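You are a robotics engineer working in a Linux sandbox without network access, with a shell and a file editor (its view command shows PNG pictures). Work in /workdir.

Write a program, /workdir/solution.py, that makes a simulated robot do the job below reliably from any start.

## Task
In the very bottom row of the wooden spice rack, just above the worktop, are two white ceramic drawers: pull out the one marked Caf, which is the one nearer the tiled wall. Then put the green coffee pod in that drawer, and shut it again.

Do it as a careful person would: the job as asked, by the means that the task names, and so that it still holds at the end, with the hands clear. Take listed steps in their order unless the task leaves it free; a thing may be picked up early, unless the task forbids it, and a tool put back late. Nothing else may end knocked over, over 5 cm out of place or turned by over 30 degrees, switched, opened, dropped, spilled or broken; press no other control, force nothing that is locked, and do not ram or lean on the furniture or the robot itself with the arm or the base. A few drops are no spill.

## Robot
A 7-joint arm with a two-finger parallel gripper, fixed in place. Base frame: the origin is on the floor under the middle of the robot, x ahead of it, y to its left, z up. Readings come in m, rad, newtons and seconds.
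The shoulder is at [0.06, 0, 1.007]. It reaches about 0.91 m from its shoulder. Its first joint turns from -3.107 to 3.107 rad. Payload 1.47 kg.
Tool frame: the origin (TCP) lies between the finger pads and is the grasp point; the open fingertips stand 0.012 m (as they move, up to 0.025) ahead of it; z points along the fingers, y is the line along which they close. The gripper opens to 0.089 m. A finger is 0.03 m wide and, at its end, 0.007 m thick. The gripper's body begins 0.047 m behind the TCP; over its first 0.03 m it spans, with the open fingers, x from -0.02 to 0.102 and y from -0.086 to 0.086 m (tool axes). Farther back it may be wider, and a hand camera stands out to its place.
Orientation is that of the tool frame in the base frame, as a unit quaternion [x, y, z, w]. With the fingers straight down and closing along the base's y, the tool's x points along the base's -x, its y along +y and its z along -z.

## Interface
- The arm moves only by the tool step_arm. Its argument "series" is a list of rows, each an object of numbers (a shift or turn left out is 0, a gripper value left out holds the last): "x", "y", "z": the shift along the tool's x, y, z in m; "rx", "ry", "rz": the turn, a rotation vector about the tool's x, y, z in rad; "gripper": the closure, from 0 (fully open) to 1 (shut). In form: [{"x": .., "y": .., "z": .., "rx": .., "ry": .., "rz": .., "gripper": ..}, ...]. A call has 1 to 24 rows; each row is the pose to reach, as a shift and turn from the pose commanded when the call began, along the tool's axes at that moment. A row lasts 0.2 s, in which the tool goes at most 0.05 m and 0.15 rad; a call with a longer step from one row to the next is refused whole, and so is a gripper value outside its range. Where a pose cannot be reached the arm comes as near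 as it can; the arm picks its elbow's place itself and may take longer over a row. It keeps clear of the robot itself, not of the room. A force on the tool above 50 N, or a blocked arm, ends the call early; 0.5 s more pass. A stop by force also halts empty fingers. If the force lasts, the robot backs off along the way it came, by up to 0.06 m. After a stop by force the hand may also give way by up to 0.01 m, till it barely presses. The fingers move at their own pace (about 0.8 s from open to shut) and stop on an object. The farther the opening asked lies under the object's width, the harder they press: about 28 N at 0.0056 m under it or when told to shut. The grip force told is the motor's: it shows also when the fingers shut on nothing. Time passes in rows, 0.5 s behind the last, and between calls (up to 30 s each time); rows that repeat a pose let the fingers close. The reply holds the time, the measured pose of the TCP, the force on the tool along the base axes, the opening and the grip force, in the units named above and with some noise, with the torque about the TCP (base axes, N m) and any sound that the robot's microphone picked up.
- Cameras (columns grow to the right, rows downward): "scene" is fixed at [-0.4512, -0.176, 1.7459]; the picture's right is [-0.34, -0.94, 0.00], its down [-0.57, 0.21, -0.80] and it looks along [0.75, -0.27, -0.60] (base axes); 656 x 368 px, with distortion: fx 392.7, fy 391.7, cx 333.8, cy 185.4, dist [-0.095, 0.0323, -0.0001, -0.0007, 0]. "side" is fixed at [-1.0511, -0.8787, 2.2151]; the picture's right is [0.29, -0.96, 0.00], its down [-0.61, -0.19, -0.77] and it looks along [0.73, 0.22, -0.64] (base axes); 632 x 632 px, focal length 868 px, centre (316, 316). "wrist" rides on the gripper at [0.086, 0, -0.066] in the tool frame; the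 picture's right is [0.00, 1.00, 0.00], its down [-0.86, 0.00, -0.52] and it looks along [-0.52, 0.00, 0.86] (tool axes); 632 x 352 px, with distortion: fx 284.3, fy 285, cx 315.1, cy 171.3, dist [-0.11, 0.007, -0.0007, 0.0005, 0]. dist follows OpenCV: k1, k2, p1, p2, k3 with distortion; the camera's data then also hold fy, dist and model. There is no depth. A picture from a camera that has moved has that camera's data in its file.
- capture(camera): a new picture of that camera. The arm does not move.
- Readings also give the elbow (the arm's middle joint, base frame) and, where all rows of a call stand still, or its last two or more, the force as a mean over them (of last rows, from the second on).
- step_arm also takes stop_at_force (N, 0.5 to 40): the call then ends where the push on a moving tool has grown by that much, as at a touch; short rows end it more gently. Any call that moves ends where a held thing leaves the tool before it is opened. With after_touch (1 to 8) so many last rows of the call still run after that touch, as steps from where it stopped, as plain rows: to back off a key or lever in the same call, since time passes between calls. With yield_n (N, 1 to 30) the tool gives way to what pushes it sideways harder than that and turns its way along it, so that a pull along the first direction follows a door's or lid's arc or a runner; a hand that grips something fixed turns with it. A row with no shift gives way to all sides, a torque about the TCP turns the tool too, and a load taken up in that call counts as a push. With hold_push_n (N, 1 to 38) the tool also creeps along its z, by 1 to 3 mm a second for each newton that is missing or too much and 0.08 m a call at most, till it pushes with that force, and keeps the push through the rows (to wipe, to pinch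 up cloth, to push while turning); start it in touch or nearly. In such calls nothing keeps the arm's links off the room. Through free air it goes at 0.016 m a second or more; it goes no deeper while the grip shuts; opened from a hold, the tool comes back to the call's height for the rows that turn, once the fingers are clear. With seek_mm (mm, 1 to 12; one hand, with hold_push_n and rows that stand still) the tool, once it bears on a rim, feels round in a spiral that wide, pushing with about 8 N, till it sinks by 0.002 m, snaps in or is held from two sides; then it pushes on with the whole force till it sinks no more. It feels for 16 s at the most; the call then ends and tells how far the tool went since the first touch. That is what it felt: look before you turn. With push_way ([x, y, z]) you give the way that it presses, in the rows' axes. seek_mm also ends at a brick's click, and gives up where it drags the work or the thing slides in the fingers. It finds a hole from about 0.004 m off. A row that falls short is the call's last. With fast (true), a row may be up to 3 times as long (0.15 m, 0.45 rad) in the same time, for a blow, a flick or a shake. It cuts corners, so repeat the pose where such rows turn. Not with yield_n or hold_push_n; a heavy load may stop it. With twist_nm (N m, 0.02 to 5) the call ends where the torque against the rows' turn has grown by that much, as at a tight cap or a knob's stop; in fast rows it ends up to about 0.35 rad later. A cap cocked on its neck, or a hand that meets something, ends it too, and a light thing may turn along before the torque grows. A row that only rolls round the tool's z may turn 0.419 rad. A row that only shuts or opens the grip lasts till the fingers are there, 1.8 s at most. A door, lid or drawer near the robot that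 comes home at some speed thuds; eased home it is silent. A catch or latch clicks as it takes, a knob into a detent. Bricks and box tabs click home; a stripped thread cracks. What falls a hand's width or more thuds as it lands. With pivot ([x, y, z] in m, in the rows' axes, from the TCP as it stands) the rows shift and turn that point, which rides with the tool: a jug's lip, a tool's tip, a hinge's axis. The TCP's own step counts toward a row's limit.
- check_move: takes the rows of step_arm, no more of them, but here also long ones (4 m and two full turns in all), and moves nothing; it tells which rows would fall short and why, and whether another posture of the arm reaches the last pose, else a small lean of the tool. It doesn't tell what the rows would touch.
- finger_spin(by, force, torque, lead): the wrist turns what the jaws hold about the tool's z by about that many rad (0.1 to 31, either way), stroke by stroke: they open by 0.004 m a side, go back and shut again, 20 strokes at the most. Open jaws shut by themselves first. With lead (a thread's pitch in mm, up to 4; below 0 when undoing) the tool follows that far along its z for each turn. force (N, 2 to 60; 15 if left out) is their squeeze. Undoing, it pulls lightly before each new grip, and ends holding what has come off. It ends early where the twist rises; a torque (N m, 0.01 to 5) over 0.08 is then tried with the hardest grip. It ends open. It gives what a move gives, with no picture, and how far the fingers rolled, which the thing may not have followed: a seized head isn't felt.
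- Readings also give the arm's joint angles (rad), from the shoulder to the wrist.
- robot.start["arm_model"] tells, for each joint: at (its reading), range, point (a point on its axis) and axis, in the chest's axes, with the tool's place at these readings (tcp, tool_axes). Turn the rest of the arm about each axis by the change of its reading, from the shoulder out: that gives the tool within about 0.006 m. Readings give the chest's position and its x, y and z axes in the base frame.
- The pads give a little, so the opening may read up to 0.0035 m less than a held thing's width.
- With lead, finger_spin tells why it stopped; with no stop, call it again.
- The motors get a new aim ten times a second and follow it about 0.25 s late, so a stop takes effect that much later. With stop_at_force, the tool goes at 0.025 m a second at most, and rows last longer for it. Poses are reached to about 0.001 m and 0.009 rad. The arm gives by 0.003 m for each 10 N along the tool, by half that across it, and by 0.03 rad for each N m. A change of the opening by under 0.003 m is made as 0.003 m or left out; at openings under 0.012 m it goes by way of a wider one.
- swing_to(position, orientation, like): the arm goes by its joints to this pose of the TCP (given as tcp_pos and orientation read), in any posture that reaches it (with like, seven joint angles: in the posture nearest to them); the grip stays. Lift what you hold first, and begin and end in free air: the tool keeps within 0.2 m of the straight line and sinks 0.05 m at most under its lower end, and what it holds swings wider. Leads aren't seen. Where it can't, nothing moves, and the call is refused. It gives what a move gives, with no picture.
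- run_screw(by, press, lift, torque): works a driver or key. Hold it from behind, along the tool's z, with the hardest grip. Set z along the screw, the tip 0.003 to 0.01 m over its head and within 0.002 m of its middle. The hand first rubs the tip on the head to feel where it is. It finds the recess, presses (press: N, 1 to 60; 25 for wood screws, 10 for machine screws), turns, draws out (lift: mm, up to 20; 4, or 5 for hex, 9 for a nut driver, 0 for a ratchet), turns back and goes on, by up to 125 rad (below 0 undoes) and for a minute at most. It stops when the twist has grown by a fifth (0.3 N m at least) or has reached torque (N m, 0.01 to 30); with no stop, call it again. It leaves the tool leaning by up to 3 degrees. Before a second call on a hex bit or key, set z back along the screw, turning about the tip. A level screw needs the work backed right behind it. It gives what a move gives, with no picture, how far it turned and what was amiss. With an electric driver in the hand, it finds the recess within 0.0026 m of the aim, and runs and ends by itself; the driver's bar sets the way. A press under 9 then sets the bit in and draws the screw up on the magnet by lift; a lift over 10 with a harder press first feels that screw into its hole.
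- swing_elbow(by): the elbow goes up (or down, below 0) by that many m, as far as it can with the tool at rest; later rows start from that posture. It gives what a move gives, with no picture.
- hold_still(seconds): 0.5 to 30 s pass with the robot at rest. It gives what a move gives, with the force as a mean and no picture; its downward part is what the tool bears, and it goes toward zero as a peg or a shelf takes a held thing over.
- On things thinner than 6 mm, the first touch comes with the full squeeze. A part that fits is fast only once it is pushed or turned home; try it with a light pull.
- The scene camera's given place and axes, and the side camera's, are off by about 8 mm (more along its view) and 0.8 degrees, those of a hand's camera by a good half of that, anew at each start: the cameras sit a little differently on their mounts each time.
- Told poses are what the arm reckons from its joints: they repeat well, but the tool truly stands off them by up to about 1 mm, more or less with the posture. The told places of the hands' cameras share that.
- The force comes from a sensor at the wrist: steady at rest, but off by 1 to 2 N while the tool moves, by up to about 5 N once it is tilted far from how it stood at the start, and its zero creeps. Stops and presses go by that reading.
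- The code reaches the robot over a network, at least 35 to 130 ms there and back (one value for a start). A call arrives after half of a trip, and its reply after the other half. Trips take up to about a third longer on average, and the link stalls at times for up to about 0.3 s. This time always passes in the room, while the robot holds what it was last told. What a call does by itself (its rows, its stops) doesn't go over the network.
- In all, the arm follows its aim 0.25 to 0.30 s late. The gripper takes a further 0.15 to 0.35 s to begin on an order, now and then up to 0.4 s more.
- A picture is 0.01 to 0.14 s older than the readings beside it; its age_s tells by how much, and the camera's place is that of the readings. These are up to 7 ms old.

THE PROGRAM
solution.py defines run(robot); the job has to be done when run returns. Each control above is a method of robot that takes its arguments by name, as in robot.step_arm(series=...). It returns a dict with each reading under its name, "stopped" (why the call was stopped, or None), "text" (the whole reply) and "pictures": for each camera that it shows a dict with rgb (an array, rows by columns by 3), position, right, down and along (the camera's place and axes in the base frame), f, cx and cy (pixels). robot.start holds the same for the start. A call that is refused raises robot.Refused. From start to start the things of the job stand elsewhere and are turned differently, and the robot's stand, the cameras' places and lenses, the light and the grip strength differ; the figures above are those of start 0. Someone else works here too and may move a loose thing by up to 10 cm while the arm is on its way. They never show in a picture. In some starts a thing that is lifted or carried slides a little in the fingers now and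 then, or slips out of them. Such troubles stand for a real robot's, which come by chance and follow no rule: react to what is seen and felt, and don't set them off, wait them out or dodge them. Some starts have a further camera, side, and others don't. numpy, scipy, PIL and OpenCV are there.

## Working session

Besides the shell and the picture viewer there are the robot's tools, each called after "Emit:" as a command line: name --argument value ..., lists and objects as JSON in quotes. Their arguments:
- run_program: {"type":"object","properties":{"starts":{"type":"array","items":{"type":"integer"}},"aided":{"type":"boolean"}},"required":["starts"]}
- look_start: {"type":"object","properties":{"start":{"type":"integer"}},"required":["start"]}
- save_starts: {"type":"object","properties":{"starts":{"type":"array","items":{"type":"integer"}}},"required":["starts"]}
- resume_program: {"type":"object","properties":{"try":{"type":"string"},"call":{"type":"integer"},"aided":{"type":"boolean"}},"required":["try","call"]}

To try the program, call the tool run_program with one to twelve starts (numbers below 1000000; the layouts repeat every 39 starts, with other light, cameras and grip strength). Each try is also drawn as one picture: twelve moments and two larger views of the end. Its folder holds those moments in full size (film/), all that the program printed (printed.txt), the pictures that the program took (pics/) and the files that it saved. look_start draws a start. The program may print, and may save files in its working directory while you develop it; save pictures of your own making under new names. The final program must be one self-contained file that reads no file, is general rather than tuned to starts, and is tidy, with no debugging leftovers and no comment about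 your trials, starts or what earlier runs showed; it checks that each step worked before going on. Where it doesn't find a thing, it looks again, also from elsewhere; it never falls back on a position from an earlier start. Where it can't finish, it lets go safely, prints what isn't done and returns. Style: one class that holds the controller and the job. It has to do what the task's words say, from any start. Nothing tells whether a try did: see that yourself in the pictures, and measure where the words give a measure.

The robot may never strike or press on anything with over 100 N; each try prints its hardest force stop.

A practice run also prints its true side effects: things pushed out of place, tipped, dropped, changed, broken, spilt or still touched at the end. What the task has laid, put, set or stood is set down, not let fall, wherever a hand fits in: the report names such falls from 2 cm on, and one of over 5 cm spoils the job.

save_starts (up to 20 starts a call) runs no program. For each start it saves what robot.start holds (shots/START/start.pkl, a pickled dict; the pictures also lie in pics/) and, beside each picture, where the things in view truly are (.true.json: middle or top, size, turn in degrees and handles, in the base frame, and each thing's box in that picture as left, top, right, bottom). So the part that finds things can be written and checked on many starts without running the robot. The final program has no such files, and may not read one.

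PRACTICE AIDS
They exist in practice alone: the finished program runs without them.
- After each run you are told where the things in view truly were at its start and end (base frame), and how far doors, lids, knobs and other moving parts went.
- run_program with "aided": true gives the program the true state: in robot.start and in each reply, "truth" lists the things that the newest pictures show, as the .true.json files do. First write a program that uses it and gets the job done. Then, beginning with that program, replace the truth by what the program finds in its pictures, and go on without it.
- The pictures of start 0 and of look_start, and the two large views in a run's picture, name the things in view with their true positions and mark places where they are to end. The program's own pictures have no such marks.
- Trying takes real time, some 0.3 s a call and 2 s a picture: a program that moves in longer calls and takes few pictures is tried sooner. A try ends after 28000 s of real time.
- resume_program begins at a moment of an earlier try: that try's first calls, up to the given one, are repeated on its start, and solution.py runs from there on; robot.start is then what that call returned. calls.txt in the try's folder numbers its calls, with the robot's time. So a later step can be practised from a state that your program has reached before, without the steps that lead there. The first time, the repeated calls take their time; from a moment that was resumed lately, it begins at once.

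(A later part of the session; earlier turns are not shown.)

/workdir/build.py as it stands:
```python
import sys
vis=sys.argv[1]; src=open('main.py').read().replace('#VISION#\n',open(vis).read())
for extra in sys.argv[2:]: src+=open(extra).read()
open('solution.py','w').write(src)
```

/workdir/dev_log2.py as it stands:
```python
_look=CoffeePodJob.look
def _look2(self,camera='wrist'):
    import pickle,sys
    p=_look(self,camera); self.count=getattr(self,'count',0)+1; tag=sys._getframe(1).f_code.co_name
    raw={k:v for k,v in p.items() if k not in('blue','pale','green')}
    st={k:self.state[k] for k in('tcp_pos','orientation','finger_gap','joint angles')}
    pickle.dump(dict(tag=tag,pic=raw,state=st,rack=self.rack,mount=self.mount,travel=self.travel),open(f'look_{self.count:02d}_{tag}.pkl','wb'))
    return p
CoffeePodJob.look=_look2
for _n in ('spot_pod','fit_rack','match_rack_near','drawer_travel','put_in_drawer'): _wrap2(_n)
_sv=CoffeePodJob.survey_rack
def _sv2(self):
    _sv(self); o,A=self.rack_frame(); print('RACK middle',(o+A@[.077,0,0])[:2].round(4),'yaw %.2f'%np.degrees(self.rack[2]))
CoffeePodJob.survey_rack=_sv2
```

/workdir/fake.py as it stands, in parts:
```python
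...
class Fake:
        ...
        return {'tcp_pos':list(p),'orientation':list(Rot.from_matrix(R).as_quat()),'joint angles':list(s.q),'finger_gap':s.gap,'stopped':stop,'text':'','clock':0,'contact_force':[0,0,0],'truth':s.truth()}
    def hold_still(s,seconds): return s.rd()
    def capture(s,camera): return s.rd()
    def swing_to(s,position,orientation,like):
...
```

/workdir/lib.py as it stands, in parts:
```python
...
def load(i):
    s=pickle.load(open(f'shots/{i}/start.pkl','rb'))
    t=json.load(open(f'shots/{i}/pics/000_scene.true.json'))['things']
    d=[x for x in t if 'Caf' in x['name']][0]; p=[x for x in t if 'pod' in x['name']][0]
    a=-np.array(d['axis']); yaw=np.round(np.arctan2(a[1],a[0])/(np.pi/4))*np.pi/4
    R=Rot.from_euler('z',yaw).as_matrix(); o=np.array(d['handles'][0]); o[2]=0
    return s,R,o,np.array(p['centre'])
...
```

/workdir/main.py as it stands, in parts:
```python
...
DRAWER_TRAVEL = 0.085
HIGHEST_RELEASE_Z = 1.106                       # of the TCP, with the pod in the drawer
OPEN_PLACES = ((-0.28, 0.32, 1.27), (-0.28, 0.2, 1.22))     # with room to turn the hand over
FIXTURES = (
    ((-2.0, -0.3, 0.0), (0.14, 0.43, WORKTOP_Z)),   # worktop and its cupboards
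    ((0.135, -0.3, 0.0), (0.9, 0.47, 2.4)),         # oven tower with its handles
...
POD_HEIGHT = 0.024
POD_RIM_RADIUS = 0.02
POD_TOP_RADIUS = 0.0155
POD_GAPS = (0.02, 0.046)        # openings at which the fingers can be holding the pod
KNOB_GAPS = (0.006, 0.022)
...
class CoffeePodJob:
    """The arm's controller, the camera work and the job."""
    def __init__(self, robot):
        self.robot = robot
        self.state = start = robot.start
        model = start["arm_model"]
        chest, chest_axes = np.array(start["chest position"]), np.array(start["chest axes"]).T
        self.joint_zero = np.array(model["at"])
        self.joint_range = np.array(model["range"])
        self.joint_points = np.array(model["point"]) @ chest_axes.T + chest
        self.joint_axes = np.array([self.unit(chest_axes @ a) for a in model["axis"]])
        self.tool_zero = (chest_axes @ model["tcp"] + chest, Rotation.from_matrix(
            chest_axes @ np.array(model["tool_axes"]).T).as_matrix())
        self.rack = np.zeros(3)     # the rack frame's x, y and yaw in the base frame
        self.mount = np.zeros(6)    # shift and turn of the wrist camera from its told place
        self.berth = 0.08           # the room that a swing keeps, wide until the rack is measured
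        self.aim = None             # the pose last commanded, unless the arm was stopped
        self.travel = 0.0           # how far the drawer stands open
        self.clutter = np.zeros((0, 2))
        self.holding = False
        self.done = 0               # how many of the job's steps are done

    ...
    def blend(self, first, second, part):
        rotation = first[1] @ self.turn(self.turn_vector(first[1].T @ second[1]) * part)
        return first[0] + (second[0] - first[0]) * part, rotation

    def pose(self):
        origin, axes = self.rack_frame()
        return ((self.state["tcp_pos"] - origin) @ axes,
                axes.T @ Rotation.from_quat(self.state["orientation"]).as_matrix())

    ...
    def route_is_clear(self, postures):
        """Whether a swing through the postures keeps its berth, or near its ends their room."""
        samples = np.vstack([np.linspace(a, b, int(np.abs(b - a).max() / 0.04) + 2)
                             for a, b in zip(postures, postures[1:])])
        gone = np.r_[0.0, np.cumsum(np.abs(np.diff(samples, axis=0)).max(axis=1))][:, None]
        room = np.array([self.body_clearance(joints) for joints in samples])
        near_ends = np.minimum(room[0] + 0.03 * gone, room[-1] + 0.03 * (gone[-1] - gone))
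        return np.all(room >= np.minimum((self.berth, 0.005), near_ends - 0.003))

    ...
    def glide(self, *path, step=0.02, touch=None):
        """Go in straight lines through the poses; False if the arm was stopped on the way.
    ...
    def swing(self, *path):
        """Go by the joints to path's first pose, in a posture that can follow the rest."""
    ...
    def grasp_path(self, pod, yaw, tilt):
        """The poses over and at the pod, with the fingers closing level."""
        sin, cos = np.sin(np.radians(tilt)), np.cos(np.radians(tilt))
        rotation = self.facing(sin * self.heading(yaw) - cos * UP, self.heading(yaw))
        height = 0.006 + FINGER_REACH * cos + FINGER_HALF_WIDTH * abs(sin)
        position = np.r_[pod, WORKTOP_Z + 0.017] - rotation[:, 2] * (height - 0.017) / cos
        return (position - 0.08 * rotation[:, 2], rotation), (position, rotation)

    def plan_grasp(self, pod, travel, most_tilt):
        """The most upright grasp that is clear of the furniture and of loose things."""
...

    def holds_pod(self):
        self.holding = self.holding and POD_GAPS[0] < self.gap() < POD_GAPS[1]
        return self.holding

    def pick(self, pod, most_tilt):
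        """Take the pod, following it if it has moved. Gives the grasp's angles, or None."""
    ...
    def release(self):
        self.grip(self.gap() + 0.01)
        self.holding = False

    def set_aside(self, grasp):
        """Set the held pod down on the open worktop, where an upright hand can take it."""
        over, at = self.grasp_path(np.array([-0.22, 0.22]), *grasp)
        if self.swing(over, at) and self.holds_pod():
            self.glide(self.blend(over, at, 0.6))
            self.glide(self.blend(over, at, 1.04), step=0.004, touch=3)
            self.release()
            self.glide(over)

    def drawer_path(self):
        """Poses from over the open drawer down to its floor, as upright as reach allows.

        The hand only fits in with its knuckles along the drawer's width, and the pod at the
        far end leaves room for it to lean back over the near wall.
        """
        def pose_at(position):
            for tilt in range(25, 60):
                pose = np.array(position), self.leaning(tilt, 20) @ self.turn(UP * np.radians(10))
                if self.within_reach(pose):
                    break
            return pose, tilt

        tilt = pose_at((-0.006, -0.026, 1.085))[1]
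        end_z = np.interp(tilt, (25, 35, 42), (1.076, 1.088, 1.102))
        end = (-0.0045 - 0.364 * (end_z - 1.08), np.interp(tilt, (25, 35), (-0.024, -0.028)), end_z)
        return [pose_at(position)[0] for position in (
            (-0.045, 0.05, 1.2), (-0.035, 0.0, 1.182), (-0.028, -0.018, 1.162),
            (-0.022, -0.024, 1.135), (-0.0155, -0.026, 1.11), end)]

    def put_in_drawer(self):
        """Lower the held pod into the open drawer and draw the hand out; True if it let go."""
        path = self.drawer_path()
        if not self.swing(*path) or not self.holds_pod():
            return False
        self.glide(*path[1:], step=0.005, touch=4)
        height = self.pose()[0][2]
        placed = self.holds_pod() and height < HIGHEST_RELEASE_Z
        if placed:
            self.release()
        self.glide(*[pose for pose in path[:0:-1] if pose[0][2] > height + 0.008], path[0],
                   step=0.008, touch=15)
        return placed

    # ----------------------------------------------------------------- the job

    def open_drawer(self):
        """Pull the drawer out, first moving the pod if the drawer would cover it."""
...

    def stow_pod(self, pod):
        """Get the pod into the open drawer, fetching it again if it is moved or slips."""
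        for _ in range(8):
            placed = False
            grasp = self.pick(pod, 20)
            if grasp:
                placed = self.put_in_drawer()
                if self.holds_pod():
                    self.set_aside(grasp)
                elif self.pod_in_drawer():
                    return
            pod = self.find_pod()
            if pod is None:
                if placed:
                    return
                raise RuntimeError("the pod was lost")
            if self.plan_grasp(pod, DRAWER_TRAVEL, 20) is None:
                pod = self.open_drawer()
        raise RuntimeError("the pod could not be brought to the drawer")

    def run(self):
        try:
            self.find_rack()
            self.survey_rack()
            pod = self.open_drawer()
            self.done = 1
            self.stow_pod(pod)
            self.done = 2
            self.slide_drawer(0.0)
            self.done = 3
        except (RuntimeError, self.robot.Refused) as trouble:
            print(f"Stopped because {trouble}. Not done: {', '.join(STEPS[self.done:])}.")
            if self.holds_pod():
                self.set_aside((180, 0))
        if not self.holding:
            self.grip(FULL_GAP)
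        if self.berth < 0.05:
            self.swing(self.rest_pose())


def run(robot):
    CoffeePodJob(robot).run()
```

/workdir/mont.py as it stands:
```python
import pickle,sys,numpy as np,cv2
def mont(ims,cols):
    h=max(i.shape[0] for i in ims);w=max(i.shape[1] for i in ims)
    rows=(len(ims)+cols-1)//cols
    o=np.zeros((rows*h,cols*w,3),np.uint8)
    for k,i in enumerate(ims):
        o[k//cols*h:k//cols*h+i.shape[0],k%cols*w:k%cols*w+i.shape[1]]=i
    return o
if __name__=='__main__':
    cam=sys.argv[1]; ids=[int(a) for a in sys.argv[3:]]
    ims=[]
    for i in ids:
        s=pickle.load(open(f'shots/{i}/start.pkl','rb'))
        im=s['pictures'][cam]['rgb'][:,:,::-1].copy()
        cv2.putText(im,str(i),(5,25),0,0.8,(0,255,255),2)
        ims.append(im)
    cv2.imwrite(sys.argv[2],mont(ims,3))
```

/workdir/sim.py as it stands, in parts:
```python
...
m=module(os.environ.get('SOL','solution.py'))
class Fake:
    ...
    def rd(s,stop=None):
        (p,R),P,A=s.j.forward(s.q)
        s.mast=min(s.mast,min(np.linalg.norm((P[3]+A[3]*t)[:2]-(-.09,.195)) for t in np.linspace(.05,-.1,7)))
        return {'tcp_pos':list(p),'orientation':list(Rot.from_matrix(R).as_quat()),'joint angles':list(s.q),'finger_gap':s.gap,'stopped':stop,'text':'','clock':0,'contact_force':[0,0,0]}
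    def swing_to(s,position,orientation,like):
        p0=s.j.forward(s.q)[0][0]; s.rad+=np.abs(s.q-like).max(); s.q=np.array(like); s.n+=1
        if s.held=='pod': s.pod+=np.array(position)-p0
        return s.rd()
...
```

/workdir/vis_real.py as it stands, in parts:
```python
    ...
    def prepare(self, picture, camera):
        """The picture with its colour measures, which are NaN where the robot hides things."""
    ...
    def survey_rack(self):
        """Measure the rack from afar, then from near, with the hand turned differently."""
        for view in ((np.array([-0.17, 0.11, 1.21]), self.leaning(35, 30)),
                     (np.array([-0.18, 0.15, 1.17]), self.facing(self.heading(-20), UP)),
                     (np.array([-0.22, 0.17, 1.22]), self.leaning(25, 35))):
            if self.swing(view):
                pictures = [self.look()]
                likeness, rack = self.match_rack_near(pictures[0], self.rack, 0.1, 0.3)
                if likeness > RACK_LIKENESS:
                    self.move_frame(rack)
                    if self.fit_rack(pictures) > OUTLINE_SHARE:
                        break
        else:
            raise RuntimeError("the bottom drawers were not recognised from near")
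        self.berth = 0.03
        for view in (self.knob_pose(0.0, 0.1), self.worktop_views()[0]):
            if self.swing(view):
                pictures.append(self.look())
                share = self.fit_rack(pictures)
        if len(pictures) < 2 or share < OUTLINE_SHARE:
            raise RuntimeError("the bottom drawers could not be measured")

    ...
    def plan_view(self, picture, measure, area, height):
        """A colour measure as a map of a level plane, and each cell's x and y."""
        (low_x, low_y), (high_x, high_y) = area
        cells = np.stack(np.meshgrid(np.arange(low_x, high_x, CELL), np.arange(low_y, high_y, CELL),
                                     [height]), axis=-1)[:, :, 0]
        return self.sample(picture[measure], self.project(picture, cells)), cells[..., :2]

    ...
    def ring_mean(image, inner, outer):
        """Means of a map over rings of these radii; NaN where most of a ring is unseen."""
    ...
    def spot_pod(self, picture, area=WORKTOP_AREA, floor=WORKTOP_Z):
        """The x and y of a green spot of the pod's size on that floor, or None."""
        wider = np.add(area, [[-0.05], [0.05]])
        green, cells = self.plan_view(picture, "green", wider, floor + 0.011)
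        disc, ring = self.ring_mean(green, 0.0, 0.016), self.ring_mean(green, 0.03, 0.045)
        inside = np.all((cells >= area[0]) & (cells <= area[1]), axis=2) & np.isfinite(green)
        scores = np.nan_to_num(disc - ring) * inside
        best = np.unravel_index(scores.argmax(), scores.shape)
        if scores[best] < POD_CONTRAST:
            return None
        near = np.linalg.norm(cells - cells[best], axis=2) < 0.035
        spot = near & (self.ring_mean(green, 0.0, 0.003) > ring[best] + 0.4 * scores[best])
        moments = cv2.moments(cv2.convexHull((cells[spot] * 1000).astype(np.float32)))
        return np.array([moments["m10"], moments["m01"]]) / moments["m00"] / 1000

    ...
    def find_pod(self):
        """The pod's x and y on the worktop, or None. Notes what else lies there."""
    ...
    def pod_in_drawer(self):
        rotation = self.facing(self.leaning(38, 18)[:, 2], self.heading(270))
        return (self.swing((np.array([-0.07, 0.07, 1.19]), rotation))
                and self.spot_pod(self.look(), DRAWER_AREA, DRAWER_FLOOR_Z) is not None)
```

```bash
cd /workdir && grep -n -B9 -A3 "put_in_drawer False" runs/014_start24/log.txt | cut -c1-330; echo; grep -n -B8 "## pick None" runs/014_start8/log.txt | cut -c1-330
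```

```text
54-swing t=86.7 p=[-0.4981  0.3307  1.0303] z=[ 0. -0. -1.] F=[-0.  -0.1  0.1] gap=0.0596 q=[ 0.7 -0.5  0.   2.3  0.   1.3  1.2] ->True 
55-## spot_pod [-0.5025  0.3333] travel 0.0850 cpu 0.0
56-glide t=89.4 p=[-0.5025  0.3332  0.9865] z=[ 0. -0. -1.] F=[ 0.5 -0.2  0.1] gap=0.0596 q=[ 0.6 -0.5  0.   2.4  0.   1.2  1.2] ->True 
57-glide t=91.7 p=[-0.5024  0.3335  0.9504] z=[ 0. -0. -1.] F=[0.4 0.1 0.2] gap=0.0596 q=[ 0.6 -0.5  0.   2.5  0.   1.1  1.2] ->True 
58-## spot_pod [-0.5014  0.3334] travel 0.0850 cpu 0.0
59-grip t=94.9 p=[-0.5023  0.3334  0.9506] z=[ 0. -0. -1.] F=[0.5 0.1 0.1] gap=0.0328 q=[ 0.6 -0.5  0.   2.5  0.   1.1  1.2] ->None 
60-glide t=96.8 p=[-0.5024  0.3334  1.0307] z=[ 0. -0. -1.] F=[ 0.4  0.3 -0.3] gap=0.0212 q=[ 0.6 -0.5  0.   2.3  0.   1.3  1.2] ->False stopped in row 7: the held thing left the tool; the commanded pose is now the measured one
61-## pick (195, 0) travel 0.0850 cpu 0.2
62-swing t=101.3 p=[-0.045   0.0508  1.1997] z=[ 0.3  -0.48 -0.83] F=[ 0.5 -0.1  0.2] gap=0.0 q=[ 1.4  0.7  0.   0.7 -0.1  1.2  2.3] ->True 
63:## put_in_drawer False travel 0.0850 cpu 0.1
64-swing t=105.5 p=[-0.07    0.0698  1.1895] z=[ 0.25 -0.6  -0.76] F=[ 0.2 -0.2  0.1] gap=0.0 q=[ 1.4  0.4  0.   1.2 -0.2  0.9  0.8] ->True 
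65-## spot_pod None travel 0.0850 cpu 0.0
66-## pod_in_drawer False travel 0.0850 cpu 0.0

17-## plan_grasp (150, -10) travel 0.0000 cpu 0.1
18-swing t=29.0 p=[-0.0998  0.0388  1.0322] z=[ 0.15 -0.09 -0.98] F=[ 0.2 -0.2  0. ] gap=0.06 q=[-1.4  0.7 -0.   0.9  0.1  1.4  2.3] ->True 
19-## spot_pod [-0.086   0.0301] travel 0.0000 cpu 0.0
20-glide t=31.8 p=[-0.0936  0.0346  0.988 ] z=[ 0.15 -0.09 -0.98] F=[-0.  -0.1 -0.3] gap=0.06 q=[-1.4  0.7 -0.   1.   0.1  1.3  2.3] ->True 
21-glide t=34.0 p=[-0.0877  0.0318  0.9525] z=[ 0.15 -0.09 -0.98] F=[ 0.2 -0.3  0.1] gap=0.06 q=[-1.3  0.7 -0.   1.1  0.2  1.2  2.3] ->True 
22-## spot_pod [-0.0845  0.0284] travel 0.0000 cpu 0.0
23-grip t=36.7 p=[-0.0878  0.0318  0.9529] z=[ 0.15 -0.09 -0.98] F=[-0.1  0.  -0.1] gap=0.0321 q=[-1.3  0.7 -0.   1.1  0.2  1.2  2.3] ->None 
24-glide t=38.3 p=[-0.098   0.0373  1.0128] z=[ 0.15 -0.09 -0.98] F=[-0.1 -0.1 -0.2] gap=0.0 q=[-1.4  0.7 -0.   0.9  0.2  1.4  2.3] ->False stopped in row 6: the held thing left the tool; the commanded pose is now the measured one
25:## pick None travel 0.0000 cpu 0.2
```

```bash
cd /workdir && cat ml.py; python3 ml.py 2 '014_start24/look_*pod_in_drawer.pkl' '014_start8/look_*pod_in_drawer.pkl' '014_start1/look_*pod_in_drawer.pkl'
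```

```text
import sys,cv2,glob,pickle,numpy as np
from mont import mont
cols=int(sys.argv[1]); ims=[]
for pat in sys.argv[2:]:
  for f in sorted(glob.glob('runs/'+pat+'.pkl')):
    im=pickle.load(open(f,'rb'))['pic']['rgb'][...,::-1]; im=(255*(im/255.)**0.8).astype(np.uint8)
    if cols>2: im=cv2.resize(im,None,fx=2/cols,fy=2/cols,interpolation=cv2.INTER_AREA)
    cv2.putText(im,f[5:-4].replace('look_','').replace('start',''),(5,15),0,0.5,(0,255,255),1); ims.append(im)
cv2.imwrite('viz/m.png',mont(ims,cols))Traceback (most recent call last):
  File "/workdir/ml.py", line 9, in <module>
    cv2.imwrite('viz/m.png',mont(ims,cols))
                            ~~~~^^^^^^^^^^
  File "/workdir/mont.py", line 3, in mont
    h=max(i.shape[0] for i in ims);w=max(i.shape[1] for i in ims)
ValueError: max() iterable argument is empty
```

View /workdir/viz/m.png

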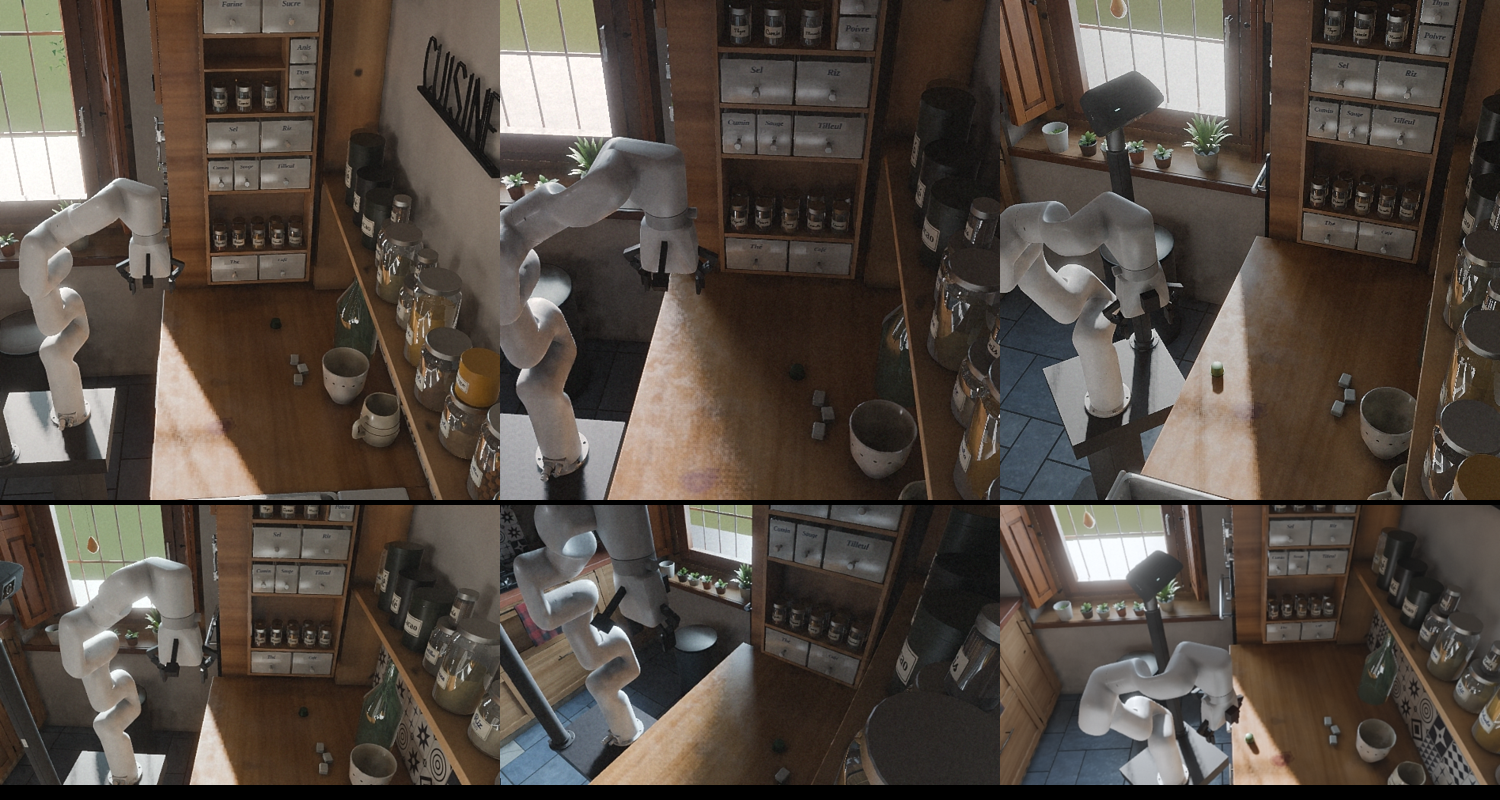

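```bash
cd /workdir && python3 ml.py 2 '014_start24/look_*pod_in_drawer' '014_start8/look_*pod_in_drawer' '014_start1/look_*pod_in_drawer'
```

```text
(no output)
```

View /workdir/viz/m.png

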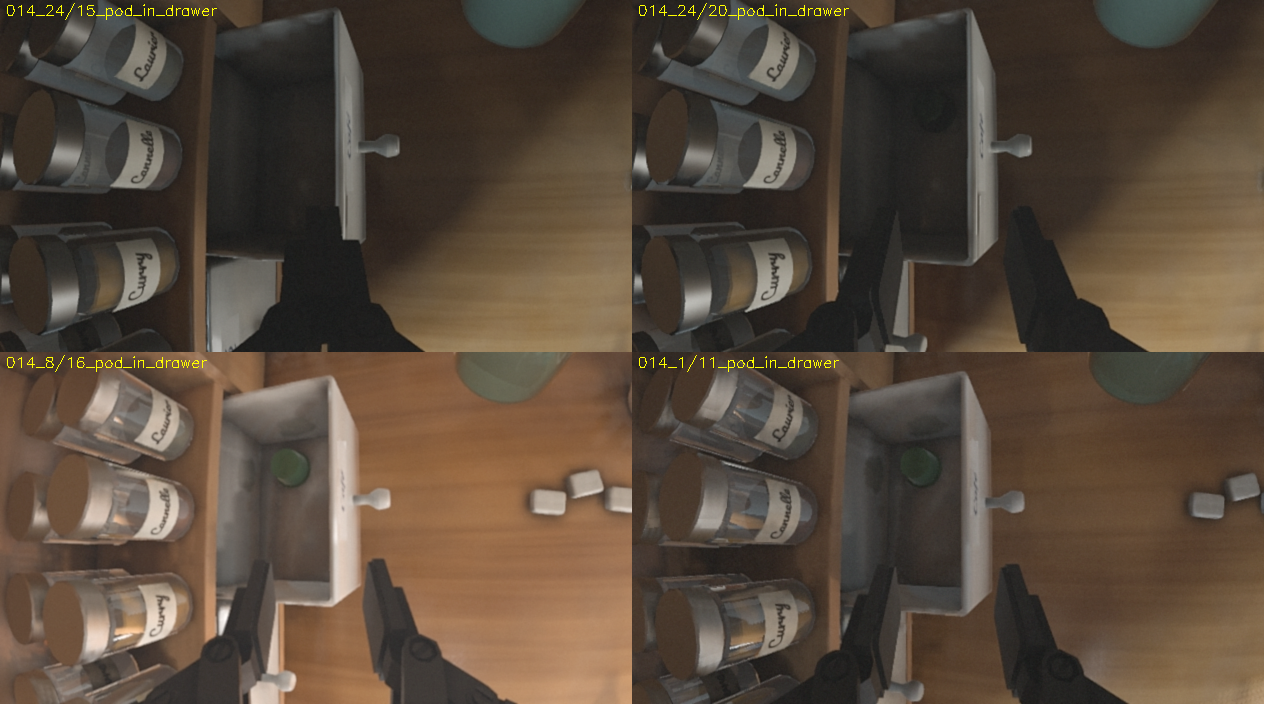

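```bash
cd /workdir && cat > t32.py <<'E'
from sim import *
def loadlook(f):
    d=pickle.load(open(f,'rb')); i=int(f.split('start')[1].split('/')[0])%39
    r=Fake(i); j=m.CoffeePodJob(r); j.rack=d['rack']; j.mount=d.get('mount',np.zeros(6)); j.state=d['state']; j.travel=d['travel']
    return j,j.prepare(d['pic'],'wrist' if d['pic'].get('on_wrist',True) else 'scene'),d
if __name__=='__main__':
  for f in sorted(glob.glob('runs/*/look_*pod_in_drawer.pkl')):
    try: j,p,d=loadlook(f)
    except Exception as e: print(f,e); continue
    p['dark']=-np.log(p['blue']+6); out=[]
    for k in ('green','dark'):
        area=m.DRAWER_AREA
        g,c=j.plan_view(p,k,np.add(area,[[-.05],[.05]]),1.046)
        for rr in ((.03,.045),(.02,.028)):
            sc=np.nan_to_num(j.ring_mean(g,0,.016)-j.ring_mean(g,*rr))*np.all((c>=area[0])&(c<=area[1]),axis=2)
            b=np.unravel_index(sc.argmax(),sc.shape); out+=[k,'%.3f'%sc[b],c[b].round(3)]
    print(f[5:-18],*out)
E
python3 t32.py
```

```text
014_start1/look_11 green 0.186 [ 0.007 -0.042] green 0.154 [ 0.003 -0.04 ] dark 0.580 [-0.017  0.056] dark 0.455 [-0.023  0.058]
014_start24/look_15 green 0.037 [-0.049  0.05 ] green 0.033 [-0.051  0.048] dark 0.470 [-0.023  0.012] dark 0.466 [-0.029  0.02 ]
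014_start24/look_20 green 0.045 [-0.003 -0.044] green 0.045 [-0.003 -0.046] dark 0.526 [-0.017  0.058] dark 0.466 [-0.027  0.068]
014_start8/look_16 green 0.210 [ 0.009 -0.042] green 0.183 [ 0.007 -0.04 ] dark 0.679 [-0.017  0.052] dark 0.531 [-0.019  0.056]
```

```bash
cd /workdir && python3 - <<'E'
s=open('main.py').read()
s=s.replace('''POD_RIM_RADIUS = 0.02
POD_TOP_RADIUS = 0.0155
''','')
s=s.replace('''        self.berth = 0.08           # the room that a swing keeps, wide until the rack is measured
''','''        self.surveyed = False       # whether the rack has been measured from near
''')
s=s.replace('''        return np.all(room >= np.minimum((self.berth, 0.005), near_ends - 0.003))''','''        berth = (0.03 if self.surveyed else 0.08, 0.005)
        return np.all(room >= np.minimum(berth, near_ends - 0.003))''')
s=s.replace("        if self.berth < 0.05:\n","        if self.surveyed:\n")
s=s.replace('''    def holds_pod(self):
''','''    def holds_pod(self):
        if self.holding and self.state["stopped"]:
            self.state = self.robot.hold_still(seconds=0.5)     # emptied fingers need time to shut
''')
old=s[s.index("    def set_aside"):s.index("    def drawer_path")]
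new='''    def set_aside(self, grasp):
        """Set the held pod down on the open worktop, where an upright hand can take it."""
        for place in SPARE_PLACES:
            over, at = self.grasp_path(place, *grasp)
            if self.holds_pod() and self.swing(over, at) and self.holds_pod():
                self.glide(self.blend(over, at, 0.6))
                self.glide(self.blend(over, at, 1.04), step=0.004, touch=3)
                self.release()
                self.glide(over)

'''
s=s.replace(old,new)
s=s.replace("FIXTURES = (\n","SPARE_PLACES = ((-0.22, 0.22), (-0.3, 0.18), (-0.16, 0.28))     # to set the pod down\nFIXTURES = (\n")
old=s[s.index("    def put_in_drawer"):s.index("    # ----------------------------------------------------------------- the job")]
new='''    def put_in_drawer(self):
        """Lower the held pod into the open drawer; True if it left the fingers there."""
        path = self.drawer_path()
        if self.swing(*path) and self.holds_pod():
            self.glide(*path[1:], step=0.005, touch=4)
            height = self.pose()[0][2]
            if self.holds_pod() and height < HIGHEST_RELEASE_Z:
                self.release()
            self.glide(*[pose for pose in path[:0:-1] if pose[0][2] > height + 0.008], path[0],
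                       step=0.008, touch=15)
        return not self.holds_pod() and np.linalg.norm(self.pose()[0] - path[0][0]) < 0.05

'''
s=s.replace(old,new)
old=s[s.index("    def stow_pod"):s.index("    def run(self):")]
new='''    def stow_pod(self, pod):
        """Get the pod into the open drawer, fetching it again if it is moved or slips.

        In a drawer too dark to show it, a pod that was let go there counts as in
        once none is to be had from the worktop.
        """
        placed = False
        for _ in range(8):
            grasp = self.pick(pod, 20)
            if grasp:
                placed = self.put_in_drawer()
                if self.holds_pod():
                    self.set_aside(grasp)
                elif self.pod_in_drawer():
                    return
            pod = self.find_pod() if grasp or not placed else None
            if pod is None and placed:
                return
            if pod is None:
                raise RuntimeError("the pod was lost")
            if self.plan_grasp(pod, DRAWER_TRAVEL, 20) is None:
                pod = self.open_drawer()
        raise RuntimeError("the pod could not be brought to the drawer")

'''
s=s.replace(old,new)
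s=s.replace('''            if self.holds_pod():
                self.set_aside((180, 0))
''','''            self.set_aside((180, 0))
''')
open('main.py','w').write(s)
v=open('vis_real.py').read()
v=v.replace("        self.berth = 0.03\n","        self.surveyed = True\n")
v=v.replace('''        moments = cv2.moments''','''        if spot.sum() < 40:
            return None
        moments = cv2.moments''')
open('vis_real.py','w').write(v)
f=open('sim.py').read().replace("    def swing_to(s,","    def hold_still(s,seconds): return s.rd()\n    def swing_to(s,"); open('sim.py','w').write(f)
E
python3 build.py vis_real.py; python3 sim.py 1 8 9 24 29; python3 build.py vis_real.py dev_log.py dev_log2.py
```

```text
1 {} done 3 swings 30 rad 21 mast 0.120 z 1.076 cpu 1 []
8 {} done 3 swings 30 rad 22 mast 0.140 z 1.076 cpu 1 []
9 {} done 3 swings 26 rad 19 mast 0.123 z 1.076 cpu 1 []
24 {} done 3 swings 32 rad 24 mast 0.130 z 1.094 cpu 1 []
29 {} done 3 swings 38 rad 27 mast 0.120 z 1.076 cpu 1 []
```

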